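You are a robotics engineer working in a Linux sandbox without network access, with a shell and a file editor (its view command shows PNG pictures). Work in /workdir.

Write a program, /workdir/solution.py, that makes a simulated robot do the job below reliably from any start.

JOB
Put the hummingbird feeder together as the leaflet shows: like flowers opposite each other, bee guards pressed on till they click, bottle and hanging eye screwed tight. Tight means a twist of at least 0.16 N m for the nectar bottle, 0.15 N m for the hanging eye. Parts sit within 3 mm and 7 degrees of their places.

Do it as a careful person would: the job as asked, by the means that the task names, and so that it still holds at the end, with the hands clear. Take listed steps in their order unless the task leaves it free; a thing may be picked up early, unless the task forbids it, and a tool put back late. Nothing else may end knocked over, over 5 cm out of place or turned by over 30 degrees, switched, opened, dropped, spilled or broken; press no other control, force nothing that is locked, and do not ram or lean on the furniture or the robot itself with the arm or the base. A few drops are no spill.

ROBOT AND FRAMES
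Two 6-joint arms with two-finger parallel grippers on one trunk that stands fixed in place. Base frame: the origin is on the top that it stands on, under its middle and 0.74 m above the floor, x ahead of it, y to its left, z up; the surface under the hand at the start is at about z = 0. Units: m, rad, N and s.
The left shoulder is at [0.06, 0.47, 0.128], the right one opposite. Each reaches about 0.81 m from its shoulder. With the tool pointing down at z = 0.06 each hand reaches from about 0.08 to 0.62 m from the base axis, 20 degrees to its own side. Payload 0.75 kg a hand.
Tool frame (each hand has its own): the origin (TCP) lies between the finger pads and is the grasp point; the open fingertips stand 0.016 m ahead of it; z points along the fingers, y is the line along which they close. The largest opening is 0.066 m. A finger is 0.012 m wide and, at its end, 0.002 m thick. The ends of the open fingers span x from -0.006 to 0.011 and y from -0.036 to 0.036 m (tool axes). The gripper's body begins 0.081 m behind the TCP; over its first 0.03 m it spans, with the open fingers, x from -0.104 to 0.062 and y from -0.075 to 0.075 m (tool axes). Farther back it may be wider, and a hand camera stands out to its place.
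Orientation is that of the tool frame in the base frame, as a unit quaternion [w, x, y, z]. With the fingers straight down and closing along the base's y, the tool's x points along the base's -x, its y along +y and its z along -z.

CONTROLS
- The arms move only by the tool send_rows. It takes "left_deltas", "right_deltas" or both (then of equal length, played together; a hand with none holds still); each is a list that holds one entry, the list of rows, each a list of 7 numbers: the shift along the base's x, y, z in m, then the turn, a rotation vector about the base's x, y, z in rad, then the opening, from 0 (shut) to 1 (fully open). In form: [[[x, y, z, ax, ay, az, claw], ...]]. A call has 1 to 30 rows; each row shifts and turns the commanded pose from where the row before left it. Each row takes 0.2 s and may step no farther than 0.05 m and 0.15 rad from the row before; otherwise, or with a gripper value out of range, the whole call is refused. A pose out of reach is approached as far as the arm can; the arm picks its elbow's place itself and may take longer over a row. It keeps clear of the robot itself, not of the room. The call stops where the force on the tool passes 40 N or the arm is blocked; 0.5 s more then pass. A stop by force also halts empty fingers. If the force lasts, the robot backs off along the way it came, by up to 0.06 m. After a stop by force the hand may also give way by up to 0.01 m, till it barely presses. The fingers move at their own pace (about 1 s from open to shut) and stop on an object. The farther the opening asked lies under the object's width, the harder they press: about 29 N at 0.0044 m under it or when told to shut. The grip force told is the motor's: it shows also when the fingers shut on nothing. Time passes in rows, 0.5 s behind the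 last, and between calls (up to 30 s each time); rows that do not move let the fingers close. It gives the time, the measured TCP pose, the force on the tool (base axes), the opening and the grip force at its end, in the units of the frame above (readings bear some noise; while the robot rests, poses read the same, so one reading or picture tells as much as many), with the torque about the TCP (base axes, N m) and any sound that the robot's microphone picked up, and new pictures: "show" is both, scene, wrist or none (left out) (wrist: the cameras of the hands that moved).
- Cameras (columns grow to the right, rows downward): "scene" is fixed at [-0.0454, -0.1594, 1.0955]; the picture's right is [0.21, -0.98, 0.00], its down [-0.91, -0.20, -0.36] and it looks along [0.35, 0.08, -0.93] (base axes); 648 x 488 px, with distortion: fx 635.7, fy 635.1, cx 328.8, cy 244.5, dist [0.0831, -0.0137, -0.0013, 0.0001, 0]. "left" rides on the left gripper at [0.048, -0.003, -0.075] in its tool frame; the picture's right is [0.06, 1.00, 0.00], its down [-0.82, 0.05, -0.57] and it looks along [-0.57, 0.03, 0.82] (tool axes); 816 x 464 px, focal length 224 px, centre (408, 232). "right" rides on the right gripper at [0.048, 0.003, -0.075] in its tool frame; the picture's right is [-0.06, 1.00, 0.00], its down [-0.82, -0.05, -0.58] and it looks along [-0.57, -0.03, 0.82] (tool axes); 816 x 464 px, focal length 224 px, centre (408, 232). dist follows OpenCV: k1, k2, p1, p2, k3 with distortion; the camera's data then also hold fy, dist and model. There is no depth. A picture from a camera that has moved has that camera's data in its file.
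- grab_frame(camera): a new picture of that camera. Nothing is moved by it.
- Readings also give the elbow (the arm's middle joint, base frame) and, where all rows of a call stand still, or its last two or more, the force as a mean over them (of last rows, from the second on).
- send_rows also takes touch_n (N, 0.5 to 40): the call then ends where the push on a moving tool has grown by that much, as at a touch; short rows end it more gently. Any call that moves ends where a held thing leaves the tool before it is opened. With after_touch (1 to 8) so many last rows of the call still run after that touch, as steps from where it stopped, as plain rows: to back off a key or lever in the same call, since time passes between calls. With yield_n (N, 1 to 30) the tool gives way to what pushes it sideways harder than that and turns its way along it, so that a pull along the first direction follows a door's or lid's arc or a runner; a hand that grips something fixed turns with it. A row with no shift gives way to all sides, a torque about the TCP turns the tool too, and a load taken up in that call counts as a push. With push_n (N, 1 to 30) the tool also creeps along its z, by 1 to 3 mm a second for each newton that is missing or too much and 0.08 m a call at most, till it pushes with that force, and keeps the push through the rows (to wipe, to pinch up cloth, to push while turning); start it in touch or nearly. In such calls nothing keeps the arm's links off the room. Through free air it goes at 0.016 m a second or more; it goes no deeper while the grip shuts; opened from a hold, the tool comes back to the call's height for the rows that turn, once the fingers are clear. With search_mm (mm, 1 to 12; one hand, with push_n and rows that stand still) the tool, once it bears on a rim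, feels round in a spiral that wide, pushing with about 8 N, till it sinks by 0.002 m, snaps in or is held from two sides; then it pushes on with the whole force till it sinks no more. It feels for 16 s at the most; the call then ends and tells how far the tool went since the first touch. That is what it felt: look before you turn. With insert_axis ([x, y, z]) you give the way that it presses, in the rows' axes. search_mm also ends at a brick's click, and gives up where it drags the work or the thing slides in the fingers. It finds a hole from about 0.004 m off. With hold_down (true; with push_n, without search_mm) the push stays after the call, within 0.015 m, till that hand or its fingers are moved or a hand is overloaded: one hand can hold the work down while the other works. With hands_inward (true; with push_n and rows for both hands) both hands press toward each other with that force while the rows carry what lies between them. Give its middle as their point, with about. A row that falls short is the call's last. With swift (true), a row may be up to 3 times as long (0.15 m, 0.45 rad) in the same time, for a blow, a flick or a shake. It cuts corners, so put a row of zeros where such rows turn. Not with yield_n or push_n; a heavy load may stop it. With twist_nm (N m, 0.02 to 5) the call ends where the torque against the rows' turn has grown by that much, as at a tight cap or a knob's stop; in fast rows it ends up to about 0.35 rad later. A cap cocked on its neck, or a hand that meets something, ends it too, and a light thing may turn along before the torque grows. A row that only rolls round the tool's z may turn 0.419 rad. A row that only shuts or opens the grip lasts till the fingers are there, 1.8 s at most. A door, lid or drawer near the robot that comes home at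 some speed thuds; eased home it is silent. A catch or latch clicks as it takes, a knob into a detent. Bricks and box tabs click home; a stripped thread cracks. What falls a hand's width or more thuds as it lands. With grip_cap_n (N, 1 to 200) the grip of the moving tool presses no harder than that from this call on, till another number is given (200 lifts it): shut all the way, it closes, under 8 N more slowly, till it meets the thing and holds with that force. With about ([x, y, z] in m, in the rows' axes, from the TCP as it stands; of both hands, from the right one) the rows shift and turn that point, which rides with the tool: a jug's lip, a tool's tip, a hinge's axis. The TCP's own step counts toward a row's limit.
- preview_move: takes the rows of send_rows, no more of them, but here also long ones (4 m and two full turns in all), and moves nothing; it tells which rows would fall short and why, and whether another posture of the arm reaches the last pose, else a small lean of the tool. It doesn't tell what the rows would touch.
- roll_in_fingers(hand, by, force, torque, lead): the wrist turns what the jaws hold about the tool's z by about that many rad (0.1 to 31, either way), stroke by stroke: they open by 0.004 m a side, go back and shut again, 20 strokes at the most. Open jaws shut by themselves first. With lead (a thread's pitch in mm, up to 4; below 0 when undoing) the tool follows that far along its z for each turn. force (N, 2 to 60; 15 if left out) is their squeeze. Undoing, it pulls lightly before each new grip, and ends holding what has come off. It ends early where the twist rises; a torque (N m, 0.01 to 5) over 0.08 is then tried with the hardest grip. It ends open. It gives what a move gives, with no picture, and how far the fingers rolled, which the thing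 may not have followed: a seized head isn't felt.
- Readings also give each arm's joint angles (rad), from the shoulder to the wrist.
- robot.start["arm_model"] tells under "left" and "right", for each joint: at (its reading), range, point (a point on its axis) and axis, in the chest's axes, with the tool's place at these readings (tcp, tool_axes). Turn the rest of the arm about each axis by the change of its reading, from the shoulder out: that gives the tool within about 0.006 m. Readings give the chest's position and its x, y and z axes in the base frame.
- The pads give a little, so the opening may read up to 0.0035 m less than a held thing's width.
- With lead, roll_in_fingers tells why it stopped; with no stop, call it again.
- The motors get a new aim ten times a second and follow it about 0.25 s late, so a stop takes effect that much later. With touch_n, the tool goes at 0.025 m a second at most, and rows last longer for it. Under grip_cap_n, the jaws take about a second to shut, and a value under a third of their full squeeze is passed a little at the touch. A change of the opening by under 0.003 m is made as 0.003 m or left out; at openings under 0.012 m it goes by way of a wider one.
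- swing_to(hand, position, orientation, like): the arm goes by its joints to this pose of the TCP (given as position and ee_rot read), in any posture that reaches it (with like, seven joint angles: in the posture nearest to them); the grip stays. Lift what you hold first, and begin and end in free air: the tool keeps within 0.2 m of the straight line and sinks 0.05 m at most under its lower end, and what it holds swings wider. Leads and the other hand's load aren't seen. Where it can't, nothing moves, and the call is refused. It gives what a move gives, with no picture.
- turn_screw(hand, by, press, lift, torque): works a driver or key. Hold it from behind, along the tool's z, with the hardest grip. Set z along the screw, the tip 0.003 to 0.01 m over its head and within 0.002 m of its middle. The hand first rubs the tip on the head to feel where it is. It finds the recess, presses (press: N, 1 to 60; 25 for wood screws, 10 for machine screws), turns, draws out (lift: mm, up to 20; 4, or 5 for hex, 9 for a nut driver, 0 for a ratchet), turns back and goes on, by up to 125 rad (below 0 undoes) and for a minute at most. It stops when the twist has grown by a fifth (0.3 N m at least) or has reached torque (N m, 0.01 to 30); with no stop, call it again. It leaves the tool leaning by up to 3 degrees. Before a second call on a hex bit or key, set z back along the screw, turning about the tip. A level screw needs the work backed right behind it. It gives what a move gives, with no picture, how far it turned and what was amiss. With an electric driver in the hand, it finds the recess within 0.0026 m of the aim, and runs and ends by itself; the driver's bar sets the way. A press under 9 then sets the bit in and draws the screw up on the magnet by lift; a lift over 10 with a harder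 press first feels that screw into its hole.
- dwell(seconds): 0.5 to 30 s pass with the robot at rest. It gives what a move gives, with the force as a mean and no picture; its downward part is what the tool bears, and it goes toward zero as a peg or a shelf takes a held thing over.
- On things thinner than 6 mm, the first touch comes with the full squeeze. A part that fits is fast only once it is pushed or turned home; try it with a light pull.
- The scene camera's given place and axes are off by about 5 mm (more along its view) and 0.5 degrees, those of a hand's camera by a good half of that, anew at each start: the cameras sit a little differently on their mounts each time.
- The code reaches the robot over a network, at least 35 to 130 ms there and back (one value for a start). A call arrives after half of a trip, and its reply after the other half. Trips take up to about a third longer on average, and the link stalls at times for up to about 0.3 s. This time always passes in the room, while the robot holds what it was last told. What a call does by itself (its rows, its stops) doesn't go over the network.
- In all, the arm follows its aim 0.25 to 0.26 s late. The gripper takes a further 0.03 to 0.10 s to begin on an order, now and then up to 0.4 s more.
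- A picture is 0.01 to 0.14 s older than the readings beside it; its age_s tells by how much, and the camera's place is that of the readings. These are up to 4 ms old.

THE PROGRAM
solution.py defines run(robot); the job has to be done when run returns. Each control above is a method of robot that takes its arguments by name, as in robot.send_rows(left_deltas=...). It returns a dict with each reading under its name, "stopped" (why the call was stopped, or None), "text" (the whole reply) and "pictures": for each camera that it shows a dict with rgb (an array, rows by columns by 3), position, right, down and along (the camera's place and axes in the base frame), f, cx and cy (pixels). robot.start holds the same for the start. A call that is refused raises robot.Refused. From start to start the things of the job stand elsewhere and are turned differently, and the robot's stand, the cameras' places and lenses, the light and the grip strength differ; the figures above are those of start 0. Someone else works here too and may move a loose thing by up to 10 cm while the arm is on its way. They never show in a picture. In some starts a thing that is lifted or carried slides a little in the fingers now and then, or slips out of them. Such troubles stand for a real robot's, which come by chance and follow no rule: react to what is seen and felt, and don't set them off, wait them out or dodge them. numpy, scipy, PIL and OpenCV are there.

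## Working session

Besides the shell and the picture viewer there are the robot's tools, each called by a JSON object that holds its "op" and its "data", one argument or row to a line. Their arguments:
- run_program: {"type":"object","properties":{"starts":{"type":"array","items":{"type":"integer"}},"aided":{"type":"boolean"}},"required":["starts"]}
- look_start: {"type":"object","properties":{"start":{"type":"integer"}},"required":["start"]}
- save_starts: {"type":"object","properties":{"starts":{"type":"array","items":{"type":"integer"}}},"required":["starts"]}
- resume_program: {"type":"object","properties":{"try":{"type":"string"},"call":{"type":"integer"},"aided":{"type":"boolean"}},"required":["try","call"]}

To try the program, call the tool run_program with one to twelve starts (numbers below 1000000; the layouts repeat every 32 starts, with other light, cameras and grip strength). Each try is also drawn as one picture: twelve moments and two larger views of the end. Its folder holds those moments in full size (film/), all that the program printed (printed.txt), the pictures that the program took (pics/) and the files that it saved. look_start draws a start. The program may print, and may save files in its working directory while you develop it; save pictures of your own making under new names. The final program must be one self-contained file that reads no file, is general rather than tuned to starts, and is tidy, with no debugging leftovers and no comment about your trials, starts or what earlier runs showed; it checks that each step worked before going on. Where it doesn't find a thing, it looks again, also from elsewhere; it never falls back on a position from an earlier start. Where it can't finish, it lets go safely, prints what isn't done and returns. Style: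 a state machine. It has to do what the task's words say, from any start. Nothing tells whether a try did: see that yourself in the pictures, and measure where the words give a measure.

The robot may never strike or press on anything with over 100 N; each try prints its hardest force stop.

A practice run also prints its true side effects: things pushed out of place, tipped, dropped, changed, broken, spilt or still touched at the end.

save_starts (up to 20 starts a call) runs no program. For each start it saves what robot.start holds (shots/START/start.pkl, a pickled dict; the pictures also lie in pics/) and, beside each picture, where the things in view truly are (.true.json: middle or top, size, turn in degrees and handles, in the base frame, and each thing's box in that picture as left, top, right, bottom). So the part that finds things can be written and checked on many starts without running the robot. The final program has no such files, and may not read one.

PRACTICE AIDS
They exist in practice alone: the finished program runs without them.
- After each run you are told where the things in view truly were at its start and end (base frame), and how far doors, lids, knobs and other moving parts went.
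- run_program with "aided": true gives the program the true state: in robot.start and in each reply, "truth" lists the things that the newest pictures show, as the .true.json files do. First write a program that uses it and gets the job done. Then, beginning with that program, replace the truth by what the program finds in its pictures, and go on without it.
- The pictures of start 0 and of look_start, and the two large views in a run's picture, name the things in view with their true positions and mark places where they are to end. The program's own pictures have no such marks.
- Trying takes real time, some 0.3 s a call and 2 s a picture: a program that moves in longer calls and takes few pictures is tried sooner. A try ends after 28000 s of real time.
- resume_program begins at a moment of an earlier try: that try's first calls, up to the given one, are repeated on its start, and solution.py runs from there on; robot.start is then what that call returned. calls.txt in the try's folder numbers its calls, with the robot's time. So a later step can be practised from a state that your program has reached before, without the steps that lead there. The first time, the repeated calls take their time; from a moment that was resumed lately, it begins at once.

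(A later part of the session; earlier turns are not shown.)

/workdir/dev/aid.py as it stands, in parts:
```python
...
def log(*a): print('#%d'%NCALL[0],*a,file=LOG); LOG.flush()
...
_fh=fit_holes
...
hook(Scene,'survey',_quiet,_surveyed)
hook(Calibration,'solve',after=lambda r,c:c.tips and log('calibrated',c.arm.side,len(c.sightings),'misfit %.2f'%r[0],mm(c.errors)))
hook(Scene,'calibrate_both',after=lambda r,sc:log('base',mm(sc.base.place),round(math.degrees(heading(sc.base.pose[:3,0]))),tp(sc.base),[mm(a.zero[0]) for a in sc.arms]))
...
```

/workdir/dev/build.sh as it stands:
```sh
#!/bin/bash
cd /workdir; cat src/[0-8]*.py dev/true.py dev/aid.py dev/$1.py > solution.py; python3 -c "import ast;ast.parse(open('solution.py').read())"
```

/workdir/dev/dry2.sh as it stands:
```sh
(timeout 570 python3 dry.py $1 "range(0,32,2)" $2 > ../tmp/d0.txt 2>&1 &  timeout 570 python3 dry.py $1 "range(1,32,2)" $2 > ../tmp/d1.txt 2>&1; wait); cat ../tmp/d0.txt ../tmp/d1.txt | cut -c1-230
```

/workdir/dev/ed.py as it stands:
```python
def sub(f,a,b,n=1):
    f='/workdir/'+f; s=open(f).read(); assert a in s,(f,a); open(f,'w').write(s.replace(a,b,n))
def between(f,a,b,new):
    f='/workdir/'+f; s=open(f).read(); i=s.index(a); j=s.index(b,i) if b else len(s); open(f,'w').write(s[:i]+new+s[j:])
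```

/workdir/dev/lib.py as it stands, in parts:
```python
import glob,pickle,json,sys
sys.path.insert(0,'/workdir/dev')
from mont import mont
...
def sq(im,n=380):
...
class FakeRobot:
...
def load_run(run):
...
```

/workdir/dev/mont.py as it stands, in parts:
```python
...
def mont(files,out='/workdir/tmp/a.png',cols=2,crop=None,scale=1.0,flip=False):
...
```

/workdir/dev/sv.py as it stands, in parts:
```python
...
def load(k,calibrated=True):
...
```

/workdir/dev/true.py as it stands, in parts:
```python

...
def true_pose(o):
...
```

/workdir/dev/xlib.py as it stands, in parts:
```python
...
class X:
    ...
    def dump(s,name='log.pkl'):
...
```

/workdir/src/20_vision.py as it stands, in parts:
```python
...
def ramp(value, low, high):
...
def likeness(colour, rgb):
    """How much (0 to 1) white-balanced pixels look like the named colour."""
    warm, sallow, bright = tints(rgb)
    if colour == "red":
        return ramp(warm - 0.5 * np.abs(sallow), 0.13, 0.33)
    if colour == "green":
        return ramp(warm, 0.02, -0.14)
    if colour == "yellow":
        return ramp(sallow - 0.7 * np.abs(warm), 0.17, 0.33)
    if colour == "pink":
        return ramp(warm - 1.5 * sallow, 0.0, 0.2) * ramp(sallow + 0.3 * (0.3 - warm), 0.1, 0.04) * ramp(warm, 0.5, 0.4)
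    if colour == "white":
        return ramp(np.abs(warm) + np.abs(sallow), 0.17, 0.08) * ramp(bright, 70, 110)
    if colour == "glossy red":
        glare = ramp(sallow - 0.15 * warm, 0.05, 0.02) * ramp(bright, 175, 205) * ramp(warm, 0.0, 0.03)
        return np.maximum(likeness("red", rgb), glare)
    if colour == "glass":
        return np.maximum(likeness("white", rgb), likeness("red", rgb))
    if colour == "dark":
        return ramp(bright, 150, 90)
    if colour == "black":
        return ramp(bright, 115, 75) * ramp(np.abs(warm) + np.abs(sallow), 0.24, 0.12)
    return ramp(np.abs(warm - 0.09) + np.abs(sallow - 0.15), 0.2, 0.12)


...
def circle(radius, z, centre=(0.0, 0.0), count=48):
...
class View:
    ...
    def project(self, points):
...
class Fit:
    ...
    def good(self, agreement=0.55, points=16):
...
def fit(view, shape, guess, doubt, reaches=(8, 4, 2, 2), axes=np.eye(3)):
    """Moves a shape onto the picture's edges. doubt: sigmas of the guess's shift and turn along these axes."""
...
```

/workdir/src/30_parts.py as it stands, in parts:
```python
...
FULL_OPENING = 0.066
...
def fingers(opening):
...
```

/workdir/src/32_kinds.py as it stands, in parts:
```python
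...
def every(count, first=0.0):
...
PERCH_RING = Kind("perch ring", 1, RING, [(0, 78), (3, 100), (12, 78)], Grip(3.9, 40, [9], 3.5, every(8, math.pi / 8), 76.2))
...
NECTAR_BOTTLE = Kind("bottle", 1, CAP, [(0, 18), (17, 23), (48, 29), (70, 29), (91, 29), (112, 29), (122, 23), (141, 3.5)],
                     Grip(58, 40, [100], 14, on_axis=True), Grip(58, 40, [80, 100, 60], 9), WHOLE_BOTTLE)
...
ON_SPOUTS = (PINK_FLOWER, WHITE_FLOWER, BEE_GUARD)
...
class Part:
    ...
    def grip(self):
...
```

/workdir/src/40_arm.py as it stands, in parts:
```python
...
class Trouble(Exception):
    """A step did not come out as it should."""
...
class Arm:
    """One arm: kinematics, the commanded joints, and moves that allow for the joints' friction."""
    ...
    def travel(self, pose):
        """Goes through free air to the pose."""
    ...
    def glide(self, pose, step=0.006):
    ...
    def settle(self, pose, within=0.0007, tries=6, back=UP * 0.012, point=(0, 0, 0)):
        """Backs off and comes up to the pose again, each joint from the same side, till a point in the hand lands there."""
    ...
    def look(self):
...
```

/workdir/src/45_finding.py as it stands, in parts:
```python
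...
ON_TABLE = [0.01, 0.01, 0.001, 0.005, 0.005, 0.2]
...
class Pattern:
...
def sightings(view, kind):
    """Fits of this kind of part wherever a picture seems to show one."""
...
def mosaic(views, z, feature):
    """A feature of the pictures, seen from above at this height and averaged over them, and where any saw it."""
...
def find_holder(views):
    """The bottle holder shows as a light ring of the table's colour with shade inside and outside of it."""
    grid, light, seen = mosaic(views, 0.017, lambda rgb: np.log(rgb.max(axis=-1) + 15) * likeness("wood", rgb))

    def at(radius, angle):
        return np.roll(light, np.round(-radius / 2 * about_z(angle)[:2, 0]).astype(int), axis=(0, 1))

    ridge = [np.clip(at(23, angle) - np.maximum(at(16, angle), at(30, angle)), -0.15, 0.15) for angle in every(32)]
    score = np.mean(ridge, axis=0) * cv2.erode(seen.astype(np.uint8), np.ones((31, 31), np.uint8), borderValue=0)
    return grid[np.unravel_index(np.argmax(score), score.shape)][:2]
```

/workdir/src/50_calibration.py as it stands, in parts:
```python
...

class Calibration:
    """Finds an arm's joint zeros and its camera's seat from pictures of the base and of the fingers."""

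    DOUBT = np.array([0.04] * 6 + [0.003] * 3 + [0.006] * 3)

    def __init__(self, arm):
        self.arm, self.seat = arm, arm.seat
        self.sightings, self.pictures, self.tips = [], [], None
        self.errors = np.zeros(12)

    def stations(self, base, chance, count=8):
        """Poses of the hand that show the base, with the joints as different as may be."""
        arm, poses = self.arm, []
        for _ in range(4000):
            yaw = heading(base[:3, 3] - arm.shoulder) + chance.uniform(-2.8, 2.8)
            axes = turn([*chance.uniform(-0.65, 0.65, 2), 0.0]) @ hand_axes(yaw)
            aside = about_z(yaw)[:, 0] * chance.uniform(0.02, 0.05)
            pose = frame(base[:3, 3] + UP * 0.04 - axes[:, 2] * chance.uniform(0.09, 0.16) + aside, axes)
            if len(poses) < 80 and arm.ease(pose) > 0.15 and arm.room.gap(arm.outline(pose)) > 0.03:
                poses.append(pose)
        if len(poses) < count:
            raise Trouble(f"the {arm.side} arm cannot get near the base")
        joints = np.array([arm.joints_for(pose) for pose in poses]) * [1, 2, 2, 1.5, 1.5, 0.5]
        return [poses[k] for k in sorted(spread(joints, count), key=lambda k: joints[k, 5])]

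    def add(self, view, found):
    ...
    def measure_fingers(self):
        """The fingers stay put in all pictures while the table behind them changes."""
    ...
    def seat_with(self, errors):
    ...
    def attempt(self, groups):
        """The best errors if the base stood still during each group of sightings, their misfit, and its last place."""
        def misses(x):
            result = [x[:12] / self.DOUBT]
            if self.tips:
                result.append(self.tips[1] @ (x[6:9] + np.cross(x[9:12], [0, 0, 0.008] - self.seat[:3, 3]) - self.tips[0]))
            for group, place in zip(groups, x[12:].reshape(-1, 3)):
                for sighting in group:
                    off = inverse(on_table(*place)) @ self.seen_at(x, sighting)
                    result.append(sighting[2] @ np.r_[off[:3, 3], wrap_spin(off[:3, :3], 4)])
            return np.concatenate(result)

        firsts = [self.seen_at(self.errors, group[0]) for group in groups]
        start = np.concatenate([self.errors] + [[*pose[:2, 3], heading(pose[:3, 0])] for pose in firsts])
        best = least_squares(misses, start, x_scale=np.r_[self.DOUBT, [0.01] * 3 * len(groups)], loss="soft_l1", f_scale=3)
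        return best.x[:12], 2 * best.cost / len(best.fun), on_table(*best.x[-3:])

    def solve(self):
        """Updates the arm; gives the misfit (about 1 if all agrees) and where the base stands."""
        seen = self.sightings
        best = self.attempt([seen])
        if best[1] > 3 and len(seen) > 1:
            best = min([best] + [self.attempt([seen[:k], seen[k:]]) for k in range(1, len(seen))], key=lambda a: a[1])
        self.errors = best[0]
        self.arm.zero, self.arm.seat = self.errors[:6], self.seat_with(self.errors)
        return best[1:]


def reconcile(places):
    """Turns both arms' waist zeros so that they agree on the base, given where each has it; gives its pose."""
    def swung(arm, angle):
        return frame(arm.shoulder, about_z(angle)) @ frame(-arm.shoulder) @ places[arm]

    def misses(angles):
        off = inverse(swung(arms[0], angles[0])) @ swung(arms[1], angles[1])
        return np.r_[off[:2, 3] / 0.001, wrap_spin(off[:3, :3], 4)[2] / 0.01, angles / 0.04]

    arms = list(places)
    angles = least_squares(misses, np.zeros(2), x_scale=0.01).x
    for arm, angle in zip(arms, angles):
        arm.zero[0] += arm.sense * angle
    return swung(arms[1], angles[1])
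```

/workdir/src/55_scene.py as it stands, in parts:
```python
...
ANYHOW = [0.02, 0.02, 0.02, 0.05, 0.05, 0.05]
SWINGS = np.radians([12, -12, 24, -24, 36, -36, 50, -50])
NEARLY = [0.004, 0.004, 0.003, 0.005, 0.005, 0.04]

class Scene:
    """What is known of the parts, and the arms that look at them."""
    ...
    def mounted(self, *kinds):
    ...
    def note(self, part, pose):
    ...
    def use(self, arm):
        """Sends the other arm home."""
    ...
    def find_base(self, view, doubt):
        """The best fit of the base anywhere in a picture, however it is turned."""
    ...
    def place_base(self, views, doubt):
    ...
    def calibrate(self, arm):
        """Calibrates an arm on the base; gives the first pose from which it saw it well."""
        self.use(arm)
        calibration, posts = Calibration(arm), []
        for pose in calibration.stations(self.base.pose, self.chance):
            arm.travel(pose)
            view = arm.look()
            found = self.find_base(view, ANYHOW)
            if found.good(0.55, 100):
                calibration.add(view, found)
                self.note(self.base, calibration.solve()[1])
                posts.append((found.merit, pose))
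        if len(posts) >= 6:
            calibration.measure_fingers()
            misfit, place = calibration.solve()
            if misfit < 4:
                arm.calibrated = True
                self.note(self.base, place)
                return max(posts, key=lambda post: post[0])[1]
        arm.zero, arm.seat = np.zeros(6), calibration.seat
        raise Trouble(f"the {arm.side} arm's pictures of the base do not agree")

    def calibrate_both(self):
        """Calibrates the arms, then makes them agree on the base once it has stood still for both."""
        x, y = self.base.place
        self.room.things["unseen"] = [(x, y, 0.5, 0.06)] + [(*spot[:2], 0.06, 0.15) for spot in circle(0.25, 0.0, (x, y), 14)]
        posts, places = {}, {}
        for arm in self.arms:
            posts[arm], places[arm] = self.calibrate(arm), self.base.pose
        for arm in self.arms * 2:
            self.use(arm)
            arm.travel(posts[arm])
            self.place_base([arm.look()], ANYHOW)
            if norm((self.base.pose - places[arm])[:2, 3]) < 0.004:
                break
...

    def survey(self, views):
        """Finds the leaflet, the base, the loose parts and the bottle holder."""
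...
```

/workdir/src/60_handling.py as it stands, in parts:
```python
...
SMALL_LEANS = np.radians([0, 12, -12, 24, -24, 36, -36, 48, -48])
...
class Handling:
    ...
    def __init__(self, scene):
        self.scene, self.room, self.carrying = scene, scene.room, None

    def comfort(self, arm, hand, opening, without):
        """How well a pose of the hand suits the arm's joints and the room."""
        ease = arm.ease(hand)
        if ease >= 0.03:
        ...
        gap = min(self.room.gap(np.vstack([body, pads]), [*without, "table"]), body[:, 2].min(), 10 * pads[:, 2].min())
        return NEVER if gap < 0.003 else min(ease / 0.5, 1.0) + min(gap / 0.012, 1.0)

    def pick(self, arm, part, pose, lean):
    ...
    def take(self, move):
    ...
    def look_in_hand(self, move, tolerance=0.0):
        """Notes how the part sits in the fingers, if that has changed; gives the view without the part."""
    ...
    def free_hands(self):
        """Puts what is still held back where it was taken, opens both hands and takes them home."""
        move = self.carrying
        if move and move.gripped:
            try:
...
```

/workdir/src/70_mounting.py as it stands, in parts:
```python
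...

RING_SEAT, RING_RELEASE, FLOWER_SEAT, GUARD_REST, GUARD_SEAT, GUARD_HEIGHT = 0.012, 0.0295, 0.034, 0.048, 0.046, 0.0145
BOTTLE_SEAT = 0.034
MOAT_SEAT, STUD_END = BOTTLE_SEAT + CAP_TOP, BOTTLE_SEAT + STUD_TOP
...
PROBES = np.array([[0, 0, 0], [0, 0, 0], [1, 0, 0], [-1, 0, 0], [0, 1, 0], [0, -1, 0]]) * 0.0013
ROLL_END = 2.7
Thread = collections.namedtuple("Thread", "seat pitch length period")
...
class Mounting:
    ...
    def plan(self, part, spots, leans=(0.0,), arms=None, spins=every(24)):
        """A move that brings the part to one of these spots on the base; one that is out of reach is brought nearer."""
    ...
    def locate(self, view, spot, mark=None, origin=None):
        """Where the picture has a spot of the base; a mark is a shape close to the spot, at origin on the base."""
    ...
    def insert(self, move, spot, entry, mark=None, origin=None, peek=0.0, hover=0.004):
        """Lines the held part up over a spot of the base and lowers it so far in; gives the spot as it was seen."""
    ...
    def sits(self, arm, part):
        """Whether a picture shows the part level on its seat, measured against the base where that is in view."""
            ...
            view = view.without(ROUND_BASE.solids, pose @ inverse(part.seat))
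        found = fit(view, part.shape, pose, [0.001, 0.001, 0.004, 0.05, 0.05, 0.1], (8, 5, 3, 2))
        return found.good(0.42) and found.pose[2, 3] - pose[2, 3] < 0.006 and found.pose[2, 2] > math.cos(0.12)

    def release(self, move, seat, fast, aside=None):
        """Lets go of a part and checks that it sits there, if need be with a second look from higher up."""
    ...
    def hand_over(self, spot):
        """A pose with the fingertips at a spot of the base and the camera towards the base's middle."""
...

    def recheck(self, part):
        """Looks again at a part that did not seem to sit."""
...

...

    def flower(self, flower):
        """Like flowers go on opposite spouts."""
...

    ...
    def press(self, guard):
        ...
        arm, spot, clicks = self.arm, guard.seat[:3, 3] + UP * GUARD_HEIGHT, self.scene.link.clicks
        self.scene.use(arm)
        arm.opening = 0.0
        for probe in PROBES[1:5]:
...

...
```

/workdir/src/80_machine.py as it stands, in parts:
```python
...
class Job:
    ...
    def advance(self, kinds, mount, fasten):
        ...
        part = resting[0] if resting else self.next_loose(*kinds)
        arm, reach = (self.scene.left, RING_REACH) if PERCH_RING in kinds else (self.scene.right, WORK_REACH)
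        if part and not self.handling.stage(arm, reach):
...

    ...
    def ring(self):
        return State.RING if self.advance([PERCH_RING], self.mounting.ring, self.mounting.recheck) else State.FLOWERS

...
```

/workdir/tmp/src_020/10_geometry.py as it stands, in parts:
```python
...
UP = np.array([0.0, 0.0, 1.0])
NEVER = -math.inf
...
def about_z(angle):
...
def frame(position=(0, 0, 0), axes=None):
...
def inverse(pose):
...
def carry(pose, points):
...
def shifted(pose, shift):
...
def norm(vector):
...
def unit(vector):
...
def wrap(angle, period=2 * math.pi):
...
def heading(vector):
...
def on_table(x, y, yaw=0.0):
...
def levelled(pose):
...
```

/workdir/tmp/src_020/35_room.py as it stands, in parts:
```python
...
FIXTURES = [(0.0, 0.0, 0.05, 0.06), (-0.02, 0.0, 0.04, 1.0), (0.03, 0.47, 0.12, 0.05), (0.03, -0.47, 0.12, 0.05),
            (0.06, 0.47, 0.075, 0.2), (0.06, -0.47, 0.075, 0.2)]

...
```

```bash
cd /workdir; cat > tmp/p.py <<'E'
import sys; sys.path.insert(0,'/workdir/dev')
from ed import *
# calibration
sub('src/50_calibration.py','def stations(self, base, chance, count=8):','def stations(self, base, chance, count):')
sub('src/50_calibration.py','loss="soft_l1", f_scale=3','loss="cauchy", f_scale=3')
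between('src/50_calibration.py','        if best[1] > 3 and','        self.errors = best[0]','''        if best[1] > 2:
            splits = [self.attempt([seen[:k], seen[k:]]) for k in range(2, len(seen) - 1)]
            best = min([best] + splits, key=lambda option: option[1])
''')
between('src/50_calibration.py','        off = inverse(swung(arms[0]','    arms = list','''        return np.r_[(swung(arms[0], angles[0]) - swung(arms[1], angles[1]))[:2, 3] / 0.001, angles / 0.04]

''')
between('src/55_scene.py','        for pose in calibration.stations(','        arm.zero, arm.seat = np.zeros(6), calibration.seat','''        for count, agreement, most_misfit in CALIBRATION_ROUNDS:
            for pose in calibration.stations(self.base.pose, self.chance, count):
                arm.travel(pose)
                view = arm.look()
                found = self.find_base(view, ANYHOW)
                if found.good(agreement, 100):
                    calibration.add(view, found)
                    self.note(self.base, calibration.solve()[1])
                    posts.append((found.merit, pose))
            if len(posts) >= 7:
                calibration.measure_fingers()
                misfit, place = calibration.solve()
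                if misfit < most_misfit:
                    arm.calibrated = True
                    self.note(self.base, place)
                    return max(posts, key=lambda post: post[0])[1]
''')
sub('src/55_scene.py','NEARLY = [','CALIBRATION_ROUNDS = [(8, 0.72, 2.0), (4, 0.68, 2.0), (4, 0.6, 3.0)]\nNEARLY = [')
sub('src/55_scene.py','''            self.place_base([arm.look()], ANYHOW)
            if norm''','''            self.place_base([arm.look()], ON_TABLE)
            if norm''')
sub('src/55_scene.py','gives the first pose from which it saw it well','gives the pose from which it saw it best')
# body
sub('src/35_room.py','(0.06, 0.47, 0.075, 0.2), (0.06, -0.47, 0.075, 0.2)]','(0.06, 0.47, 0.092, 0.21), (0.06, -0.47, 0.092, 0.21)]')
# tabu
sub('src/60_handling.py','''scene, scene.room, None
''','''scene, scene.room, None
        self.latest, self.failed = [], []
''')
sub('src/60_handling.py','''"""How well a pose of the hand suits the arm's joints and the room."""''','''"""How well a pose of the hand suits the arm's joints and the room; one that led to trouble suits less."""''')
sub('src/60_handling.py','''        return NEVER if gap < 0.003 else min(ease / 0.5, 1.0) + min(gap / 0.012, 1.0)
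''','''        failures = sum(other is arm and norm((pose - hand)[:3, 3]) < 0.03 and np.trace(pose[:3, :3].T @ hand[:3, :3]) > 2.75
                       for other, pose in self.failed)
        return NEVER if gap < 0.003 else min(ease / 0.5, 1.0) + min(gap / 0.012, 1.0) - 0.5 * failures
''')
sub('src/60_handling.py','''        self.scene.use(arm)
        arm.opening, planned''','''        self.latest = [(arm, pose @ move.grasp) for pose in (part.pose, move.goal)]
        self.scene.use(arm)
        arm.opening, planned''')
sub('src/60_handling.py','''        move = self.carrying
        if move and''','''        move, self.failed, self.latest = self.carrying, self.failed + self.latest, []
        if move and''')
# ring
sub('src/70_mounting.py','RING_SEAT, RING_RELEASE, FLOWER_SEAT, GUARD_REST, GUARD_SEAT, GUARD_HEIGHT = 0.012, 0.0295, 0.034, 0.048, 0.046, 0.0145\nBOTTLE_SEAT = 0.034',
 'RING_SEAT, RING_RELEASE, OVER_BASE = 0.012, 0.0325, 0.038\nFLOWER_SEAT, GUARD_REST, GUARD_SEAT, GUARD_HEIGHT, BOTTLE_SEAT = 0.034, 0.048, 0.046, 0.0145, 0.034')
between('src/70_mounting.py','    def recheck','    def flower','''    def inspect(self, part):
        """Looks again at a part that did not seem to sit; gives whether it does."""
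        self.scene.use(self.arm)
        self.arm.opening = FULL_OPENING
        for height in (0.04, 0.07):
            if not part.fast:
                self.arm.travel(self.hand_over(part.seat[:3, 3] + UP * (height + max(0.04 - part.seat[2, 3], 0.0))))
                if not self.scene.mounted(NECTAR_BOTTLE):
                    self.locate(self.arm.look(), UP)
                part.fast = self.sits(self.arm, part)
        return part.fast

    def recheck(self, part):
        if not self.inspect(part):
            raise Trouble(f"the {part.kind.name} still does not sit on its place")

    def ring(self, ring):
        """The ring is let go with the fingertips just over the base, and brushed outwards so that it cannot hang on it."""
        move = self.plan(ring, [UP * RING_RELEASE], SMALL_LEANS[:7], self.scene.arms, every(8))
        if move:
            arm = move.arm
            self.handling.take(move)
            arm.travel(shifted(move.goal @ inverse(move.held), UP * 0.032))
            spin = inverse(levelled(self.base.pose)) @ move.goal
            for height in (0.013, 0.0):
                centre = self.locate(self.handling.look_in_hand(move), UP * OVER_BASE)
                hand = frame(centre, (self.base.pose @ spin)[:3, :3]) @ inverse(move.held)
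                lowest = carry(hand, np.vstack(fingers(arm.width)))[:, 2].min()
                arm.settle(shifted(hand, UP * (height + centre[2] - lowest)), 0.001)
            self.release(move, frame(UP * RING_SEAT, spin[:3, :3]), True, 0.007 * unit((hand[:3, 3] - centre) * [1, 1, 0]))

    def brush(self, ring):
        """Pushes the wall of a ring that hangs on the base's shoulder outwards, one side after the other."""
        for side in circle(0.058, OVER_BASE, count=4):
            if self.inspect(ring):
                return
            hand, outwards = self.hand_over(side), self.base.pose[:3, :2] @ unit(side[:2]) * 0.012
            self.arm.opening = 0.0
            self.arm.travel(shifted(hand, UP * 0.025))
            self.arm.grip(0.0)
            for shift in (0.0, outwards, outwards + UP * 0.03):
                self.arm.glide(shifted(hand, shift), 0.003)
        self.recheck(ring)

''')
between('src/70_mounting.py','        found = fit(view, part.shape, pose, [0.001','        return found.good(0.42)','''        spins = every(3) / 5 if part.kind in ON_SPOUTS else [0.0]
        found = max((fit(view, part.shape, pose @ frame(axes=about_z(spin)), SEATED, (8, 5, 3, 2)) for spin in spins),
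                    key=lambda option: option.agreement)
''')
sub('src/70_mounting.py','ROLL_END = 2.7','SEATED = [0.001, 0.001, 0.004, 0.05, 0.05, 0.1]\nROLL_END = 2.7')
sub('src/80_machine.py','self.mounting.ring, self.mounting.recheck','self.mounting.ring, self.mounting.brush')
sub('src/80_machine.py','if PERCH_RING in kinds else (','if PERCH_RING in kinds and not resting else (')
E
python3 tmp/p.py; cd dev; export OMP_NUM_THREADS=1; cat > cb2.py <<'E'
from lib import *
for run in sorted(glob.glob('/workdir/runs/024_*'))[int(sys.argv[1])::2]:
    run=run.split('/')[-1]; sc,d,shot=load_run(run); fresh=Scene(FakeRobot(int(run.split('start')[1])))
    for a,b in zip(sc.arms,fresh.arms): a.zero,a.seat,a.calibrated=np.zeros(6),b.seat,False
    S=sorted(d['SHOTS']); sc.place_base([shot(n).view() for n in S[:12] if n<29],ANYHOW); places={}; out=[]
    for a in sc.arms:
        c=Calibration(a); A=[]
        for n in [n for n in S if 28<n<63 and d['SHOTS'][n]['side']==a.side]:
            s=shot(n); v=s.view(); f=sc.find_base(v,ANYHOW); A.append(round(f.agreement*100))
            if f.good(.72,100):
                J=Arm.joints; Arm.joints=property(lambda _:s.joints); c.add(v,f); Arm.joints=J; sc.note(sc.base,c.solve()[1])
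        W=Arm.width; Arm.width=property(lambda _:s.width); c.measure_fingers(); Arm.width=W; m,places[a]=c.solve(); out.append('%s %.2f'%(A,m))
    P=reconcile(places); o=[o for o in d['SHOTS'][n]['truth'] if o['name']=='feeder base'][0]
    print(run,*out,(P[:2,3]-o['centre'][:2])*1000,round(math.degrees(wrap(heading(P[:3,0])-math.radians(o['yaw']),math.pi/2))),[round(a.zero[0]*1000) for a in sc.arms],flush=True)
E
(timeout 500 python3 cb2.py 0 > ../tmp/c0.txt 2>&1 & timeout 500 python3 cb2.py 1 > ../tmp/c1.txt 2>&1; wait); cat ../tmp/c0.txt ../tmp/c1.txt
python3 - <<'E'
from lib import *
sc,d,shot=load_run('024_start14'); v=shot(479).view(); print(v.rgb[110:125:4,400:412:5].reshape(-1,3).round(), v.rgb[88:96:3,395:420:6].reshape(-1,3).round())
E
```

```text
024_start1 [97, 92, 93, 91, 80, 96, 86, 97] 0.94 [95, 91, 97, 92, 98, 93, 90, 72] 0.97 [-4.1048 -2.2587] 1 [16, 32]
024_start12 [95, 93, 97, 93, 85, 93, 96, 94] 0.73 [93, 93, 91, 92, 92, 86, 94, 93] 0.59 [-2.6482  0.0403] 1 [22, 10]
024_start2 [85, 94, 97, 80, 64, 50, 96, 63] 0.86 [95, 93, 79, 92, 96, 76, 46, 65] 0.83 [-3.2104 -0.4067] 2 [43, 21]
024_start5 [99, 91, 89, 95, 93, 99, 97, 96] 1.10 [94, 96, 92, 91, 95, 92, 87, 96] 1.02 [ 0.9508 -1.4443] 0 [-9, 10]
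024_start8 [94, 87, 94, 89, 87, 92, 93, 92] 0.71 [97, 98, 93, 96, 91, 90, 97, 89] 1.06 [3.7499 1.0318] 1 [-23, 16]
024_start11 [95, 94, 88, 91, 88, 83, 92, 96] 0.78 [96, 93, 91, 91, 95, 94, 77, 94] 1.06 [-1.7335 -3.9817] -1 [-9, -6]
024_start14 [91, 87, 86, 99, 95, 90, 82, 92] 0.93 [91, 94, 97, 88, 70, 94, 65, 94] 0.61 [6.4332 0.7816] 0 [-31, 12]
024_start4 [95, 98, 99, 97, 86, 85, 93, 89] 3.52 [95, 92, 95, 92, 96, 95, 94, 91] 1.17 [-6.8004 -1.4447] 0 [39, 24]
024_start6 [95, 90, 87, 88, 94, 98, 87, 96] 0.95 [91, 90, 90, 96, 90, 96, 93, 90] 1.02 [-0.8102  1.4523] 1 [-6, 6]
024_start9 [91, 91, 93, 90, 96, 94, 96, 96] 0.87 [93, 92, 89, 84, 93, 97, 94, 90] 0.85 [10.773  -1.1369] -1 [-24, -36]
[[32. 19. 11.]
 [30. 18. 10.]
 [28. 17. 10.]
 [36. 23. 13.]
 [32. 19. 12.]
 [31. 19. 11.]
 [37. 24. 14.]
 [34. 21. 13.]
 [33. 20. 12.]
 [38. 25. 15.]
 [34. 22. 14.]
 [33. 21. 13.]] [[108.  82.  57.]
 [134. 102.  73.]
 [121.  91.  64.]
 [106.  78.  53.]
 [123.  92.  65.]
 [101.  76.  52.]
 [ 99.  73.  50.]
 [101.  74.  51.]
 [101.  75.  51.]
 [104.  77.  52.]
 [ 99.  74.  51.]
 [ 96.  71.  49.]
 [ 96.  71.  49.]
 [ 97.  71.  49.]
 [ 96.  71.  48.]]
```

```bash
cd /workdir; cat > tmp/p.py <<'E'
import sys; sys.path.insert(0,'/workdir/dev')
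from ed import *
sub('src/20_vision.py','return ramp(bright, 115, 75) * ramp(np.abs(warm) + np.abs(sallow), 0.24, 0.12)','return np.maximum(ramp(bright, 115, 75) * ramp(np.abs(warm) + np.abs(sallow), 0.24, 0.12), ramp(bright, 60, 42))')
sub('src/50_calibration.py','''"""The best errors if the base stood still during each group of sightings, their misfit, and its last place."""''','''"""The best errors if the base stood still during each group of sightings."""''')
sub('src/50_calibration.py','''        return best.x[:12], 2 * best.cost / len(best.fun), on_table(*best.x[-3:])
''','''        misfits = np.mean(best.fun[-6 * len(self.sightings):].reshape(-1, 6) ** 2, axis=1)
        return Solution(best.x[:12], best.cost, int(np.sum(misfits < 7)), on_table(*best.x[-3:]))
''')
between('src/50_calibration.py','    def solve(self):','def reconcile','''    def solve(self):
        """Updates the arm with the best solution, which allows for the base having been moved once."""
        seen = self.sightings
        best = self.attempt([seen])
        if best.agreeing < len(seen):
            splits = [self.attempt([seen[:k], seen[k:]]) for k in range(2, len(seen) - 1)]
            best = min([best] + splits, key=lambda option: option.cost)
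        self.errors = best.errors
        self.arm.zero, self.arm.seat = self.errors[:6], self.seat_with(self.errors)
        return best


''')
sub('src/50_calibration.py','class Calibration:','''Solution = collections.namedtuple("Solution", "errors cost agreeing base")


class Calibration:''')
sub('src/55_scene.py','CALIBRATION_ROUNDS = [(8, 0.72, 2.0), (4, 0.68, 2.0), (4, 0.6, 3.0)]\n','')
sub('src/55_scene.py','for count, agreement, most_misfit in CALIBRATION_ROUNDS:','for count, agreement in ((8, 0.72), (4, 0.68), (4, 0.6)):')
sub('src/55_scene.py','calibration.solve()[1])','calibration.solve().base)')
between('src/55_scene.py','                misfit, place = calibration.solve()','                    return max(posts','''                solution = calibration.solve()
                if solution.agreeing >= 7:
                    arm.calibrated = True
                    self.note(self.base, solution.base)
''')
sub('dev/aid.py',"'misfit %.2f'%r[0]","'agree %d cost %.0f'%(r.agreeing,r.cost)")
sub('dev/cb2.py',"c.solve()[1])","c.solve().base)")
sub('dev/cb2.py',"m,places[a]=c.solve(); out.append('%s %.2f'%(A,m))","r=c.solve(); places[a]=r.base; out.append('%d/%d cost %.0f'%(r.agreeing,len(c.sightings),r.cost))")
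E
python3 tmp/p.py; cd dev; export OMP_NUM_THREADS=1; (timeout 500 python3 cb2.py 0 > ../tmp/c0.txt 2>&1 & timeout 500 python3 cb2.py 1 > ../tmp/c1.txt 2>&1; wait); cat ../tmp/c0.txt ../tmp/c1.txt; cat sv2.py
```

```text
024_start1 8/8 cost 30 7/7 cost 28 [-4.1048 -2.2587] 1 [16, 32]
024_start12 8/8 cost 23 8/8 cost 18 [-2.6482  0.0403] 1 [22, 10]
024_start2 5/5 cost 19 6/6 cost 21 [-3.2104 -0.4067] 2 [43, 21]
024_start5 8/8 cost 35 8/8 cost 32 [ 0.9508 -1.4443] 0 [-9, 10]
024_start8 8/8 cost 22 8/8 cost 33 [3.7499 1.0318] 1 [-23, 16]
024_start11 8/8 cost 25 8/8 cost 33 [-1.7335 -3.9817] -1 [-9, -6]
024_start14 8/8 cost 29 6/6 cost 16 [6.4332 0.7816] 0 [-31, 12]
024_start4 5/7 cost 100 8/8 cost 37 [-6.8004 -1.4447] 0 [39, 24]
024_start6 8/8 cost 30 8/8 cost 32 [-0.8102  1.4523] 1 [-6, 6]
024_start9 8/8 cost 27 8/8 cost 27 [10.773  -1.1369] -1 [-24, -36]
from lib import *
import time
for run in sys.argv[1:]:
    sc,d,shot=load_run(run); ns=sorted(d['SHOTS']); T={}
    first=[n for n in ns[:14] if d['SHOTS'][n]['side']=='left'][:6]+[n for n in ns[:12] if d['SHOTS'][n]['side']=='right'][:6]
    for n in first:
        for o in d['SHOTS'][n]['truth'] or []: T[(o['name'],round(o['centre'][0],2),round(o['centre'][1],2))]=o
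    b=[o for o in T.values() if o['name']=='feeder base'][0]; sc.note(sc.base,true_pose(b))
    sc.survey([shot(n).view() for n in first]); out=[]
    for p in sc.parts:
        e=min(norm(p.place-o['centre'][:2]) for o in T.values() if KINDS.get(o['name']) is p.kind)
        if e>.008: out.append((p.kind.name,round(e*1000),p.upright))
    h=[o for o in T.values() if o['name']=='bottle holder'][0]
    print(run,'missing',sc.missing(*LOOSE_KINDS),out,'holder',round(norm(np.array(sc.room.things['holder'][0][:2])-h['centre'][:2])*1000),[p.upright for p in sc.loose(NECTAR_BOTTLE,BEE_GUARD)],flush=True)
```

```bash
cd /workdir/dev; export OMP_NUM_THREADS=1; (timeout 500 python3 sv2.py 024_start{5,6,8,9,11} 022_start{32,45,49} > ../tmp/c0.txt 2>&1 & timeout 500 python3 sv2.py 024_start{12,14} 022_start{60,67,74} 023_start{37,42} > ../tmp/c1.txt 2>&1; wait); cat ../tmp/c0.txt ../tmp/c1.txt | cut -c1-220; bash dry2.sh [0] 18
```

```text
024_start5 missing 0 [] holder 2 [np.False_, np.True_, np.True_, np.True_, np.True_]
024_start6 missing 0 [] holder 2 [np.False_, np.True_, np.True_, np.True_, np.True_]
024_start8 missing 0 [] holder 5 [np.False_, np.True_, np.True_, np.True_, np.True_]
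024_start9 missing 0 [('perch ring', 9, np.True_), ('bee guard', 9, np.True_), ('bee guard', 10, np.True_), ('hanging eye', 9, np.False_)] holder 474 [np.False_, np.True_, np.True_, np.True_, np.True_]
024_start11 missing 0 [('ant moat', 9, np.True_), ('pink flower', 11, np.True_), ('white flower', 10, np.True_), ('bee guard', 8, np.True_), ('bee guard', 12, np.True_)] holder 9 [np.False_, np.True_, np.True_, np.True_,
022_start32 missing 0 [('ant moat', 9, np.True_)] holder 5 [np.False_, np.True_, np.True_, np.True_, np.True_]
022_start45 missing 0 [] holder 1 [np.False_, np.True_, np.True_, np.True_, np.True_]
022_start49 missing 0 [] holder 6 [np.False_, np.True_, np.True_, np.True_, np.True_]
024_start12 missing 0 [] holder 2 [np.False_, np.True_, np.True_, np.True_, np.True_]
024_start14 missing 0 [('bottle', 11, np.False_), ('ant moat', 8, np.True_), ('pink flower', 9, np.True_), ('bee guard', 9, np.True_), ('bee guard', 11, np.True_), ('bee guard', 8, np.True_)] holder 9 [np.False_, np.True
022_start60 missing 0 [] holder 5 [np.False_, np.True_, np.True_, np.True_, np.True_]
022_start67 missing 0 [] holder 1 [np.True_, np.True_, np.True_, np.True_, np.True_]
022_start74 missing 0 [] holder 7 [np.False_, np.True_, np.True_, np.True_, np.True_]
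023_start37 missing 0 [] holder 2 [np.False_, np.True_, np.True_, np.True_, np.True_]
023_start42 missing 0 [] holder 7 [np.False_, np.True_, np.True_, np.True_, np.True_]
moves 16.5 18
7 0 9 1s riL TROUBLE no loose bee guard is to be seen base [ 0.187 -0.019]
moves 15.6875 18
```

```bash
cd /workdir/dev; export OMP_NUM_THREADS=1; cat > hd.py <<'E'
from lib import *
import lib
ims=[]; _fh=find_holder; KEEP={}
def spy(views): KEEP['v']=views; return _fh(views)
lib.find_holder=spy
for run in sys.argv[1:]:
    sc,d,shot=load_run(run); ns=sorted(d['SHOTS']); T={}
    first=[n for n in ns[:14] if d['SHOTS'][n]['side']=='left'][:6]+[n for n in ns[:12] if d['SHOTS'][n]['side']=='right'][:6]
    for n in first:
        for o in d['SHOTS'][n]['truth'] or []: T[o['name']]=o
    sc.note(sc.base,true_pose(T['feeder base'])); KEEP.clear(); sc.survey([shot(n).view() for n in first])
    if not KEEP: continue
    V=KEEP['v']; h=np.array(T['bottle holder']['centre'][:2])
    pickle.dump((V,h),open('/workdir/tmp/hold_%s.pkl'%run,'wb'))
    if len(ims)<3:
        g,l,s=mosaic(V,.017,lambda rgb:rgb.max(-1)); ims.append(cv2.resize(cv2.cvtColor(np.clip(l,0,255).astype(np.uint8)[::-1,::-1],cv2.COLOR_GRAY2BGR),None,fx=1.4,fy=1.4))
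        v=max(V,key=lambda v:unit(v.camera[:3,3]-[*h,0])[2]); u=v.project(np.array([*h,.01])).astype(int); ims.append(sq(np.clip(v.rgb,0,255).astype(np.uint8)[max(u[1]-70,0):u[1]+70,max(u[0]-90,0):u[0]+90,::-1],600))
if ims: mont(ims,cols=2)
E
timeout 500 python3 hd.py 024_start9
```

```text
(no output)
```

View /workdir/tmp/a.png

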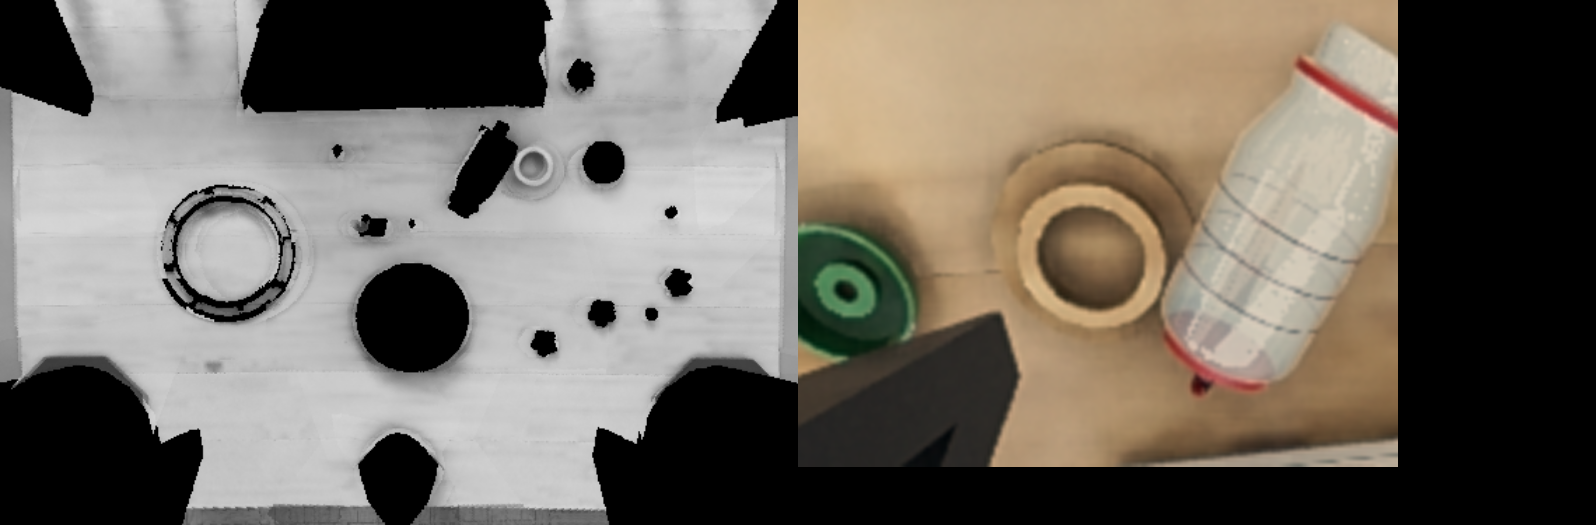

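```bash
cd /workdir; cat > tmp/p.py <<'E'
import sys; sys.path.insert(0,'/workdir/dev')
from ed import *
between('src/45_finding.py','    def at(radius, angle):','    return grid[np.unravel','''    light, score = np.where(seen, light, np.nan), 0.0
    for angle in every(32):
        inner, top, outer = (np.roll(light, np.round(-radius / 2 * about_z(angle)[:2, 0]).astype(int), axis=(0, 1))
                             for radius in (16, 23, 30))
        score = score + np.nan_to_num(np.clip(top - np.maximum(inner, outer), -0.15, 0.15), nan=-0.02)
''')
sub('src/45_finding.py','likeness("wood", rgb))\n\n    light,','likeness("wood", rgb))\n    light,')
E
python3 tmp/p.py; cd dev; export OMP_NUM_THREADS=1; (timeout 500 python3 hd.py 024_start{5,6,8,11,4} 022_start{32,45,49} > ../tmp/c0.txt 2>&1 & timeout 500 python3 hd.py 024_start{12,14,1,2} 022_start{60,74} 023_start{37,42} > ../tmp/c1.txt 2>&1; wait); cat ../tmp/c0.txt ../tmp/c1.txt; python3 - <<'E'
from lib import *
for f in sorted(glob.glob('/workdir/tmp/hold_*.pkl')):
    import lib,__main__; __main__.View=View
    V,h=pickle.load(open(f,'rb')); grid, light, seen = mosaic(V, 0.017, lambda rgb: np.log(rgb.max(axis=-1) + 15) * likeness("wood", rgb))
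    light, score = np.where(seen, light, np.nan), 0.0
    for angle in every(32):
        inner, top, outer = (np.roll(light, np.round(-radius / 2 * about_z(angle)[:2, 0]).astype(int), axis=(0, 1)) for radius in (16, 23, 30))
        score = score + np.nan_to_num(np.clip(top - np.maximum(inner, outer), -0.15, 0.15), nan=-0.02)
    near=np.linalg.norm(grid[...,:2]-h,axis=-1)<.03
    print(f[-16:-4],round(norm(find_holder(V)-h)*1000),'%.2f vs %.2f'%(score[near].max(),score[~near].max()),end=' | ')
E
```

```text
_022_start32 5 2.65 vs 0.68 | _022_start45 1 4.71 vs 0.77 | _022_start49 6 4.40 vs 1.11 | _022_start60 5 3.49 vs 1.14 | _022_start74 7 3.68 vs 0.60 | _023_start37 2 4.39 vs 1.16 | _023_start42 7 3.93 vs 0.64 | d_024_start1 15 3.44 vs 2.48 | _024_start11 9 4.06 vs 1.08 | _024_start12 2 4.16 vs 0.79 | _024_start14 9 4.58 vs 1.22 | d_024_start2 389 1.66 vs 1.90 | d_024_start4 5 4.16 vs 1.16 | d_024_start5 2 4.09 vs 0.97 | d_024_start6 2 4.73 vs 1.25 | d_024_start8 5 4.80 vs 0.60 | d_024_start9 8 4.13 vs 0.46 | 
```

```bash
cd /workdir; bash dev/build.sh full
```

```text
(no output)
```

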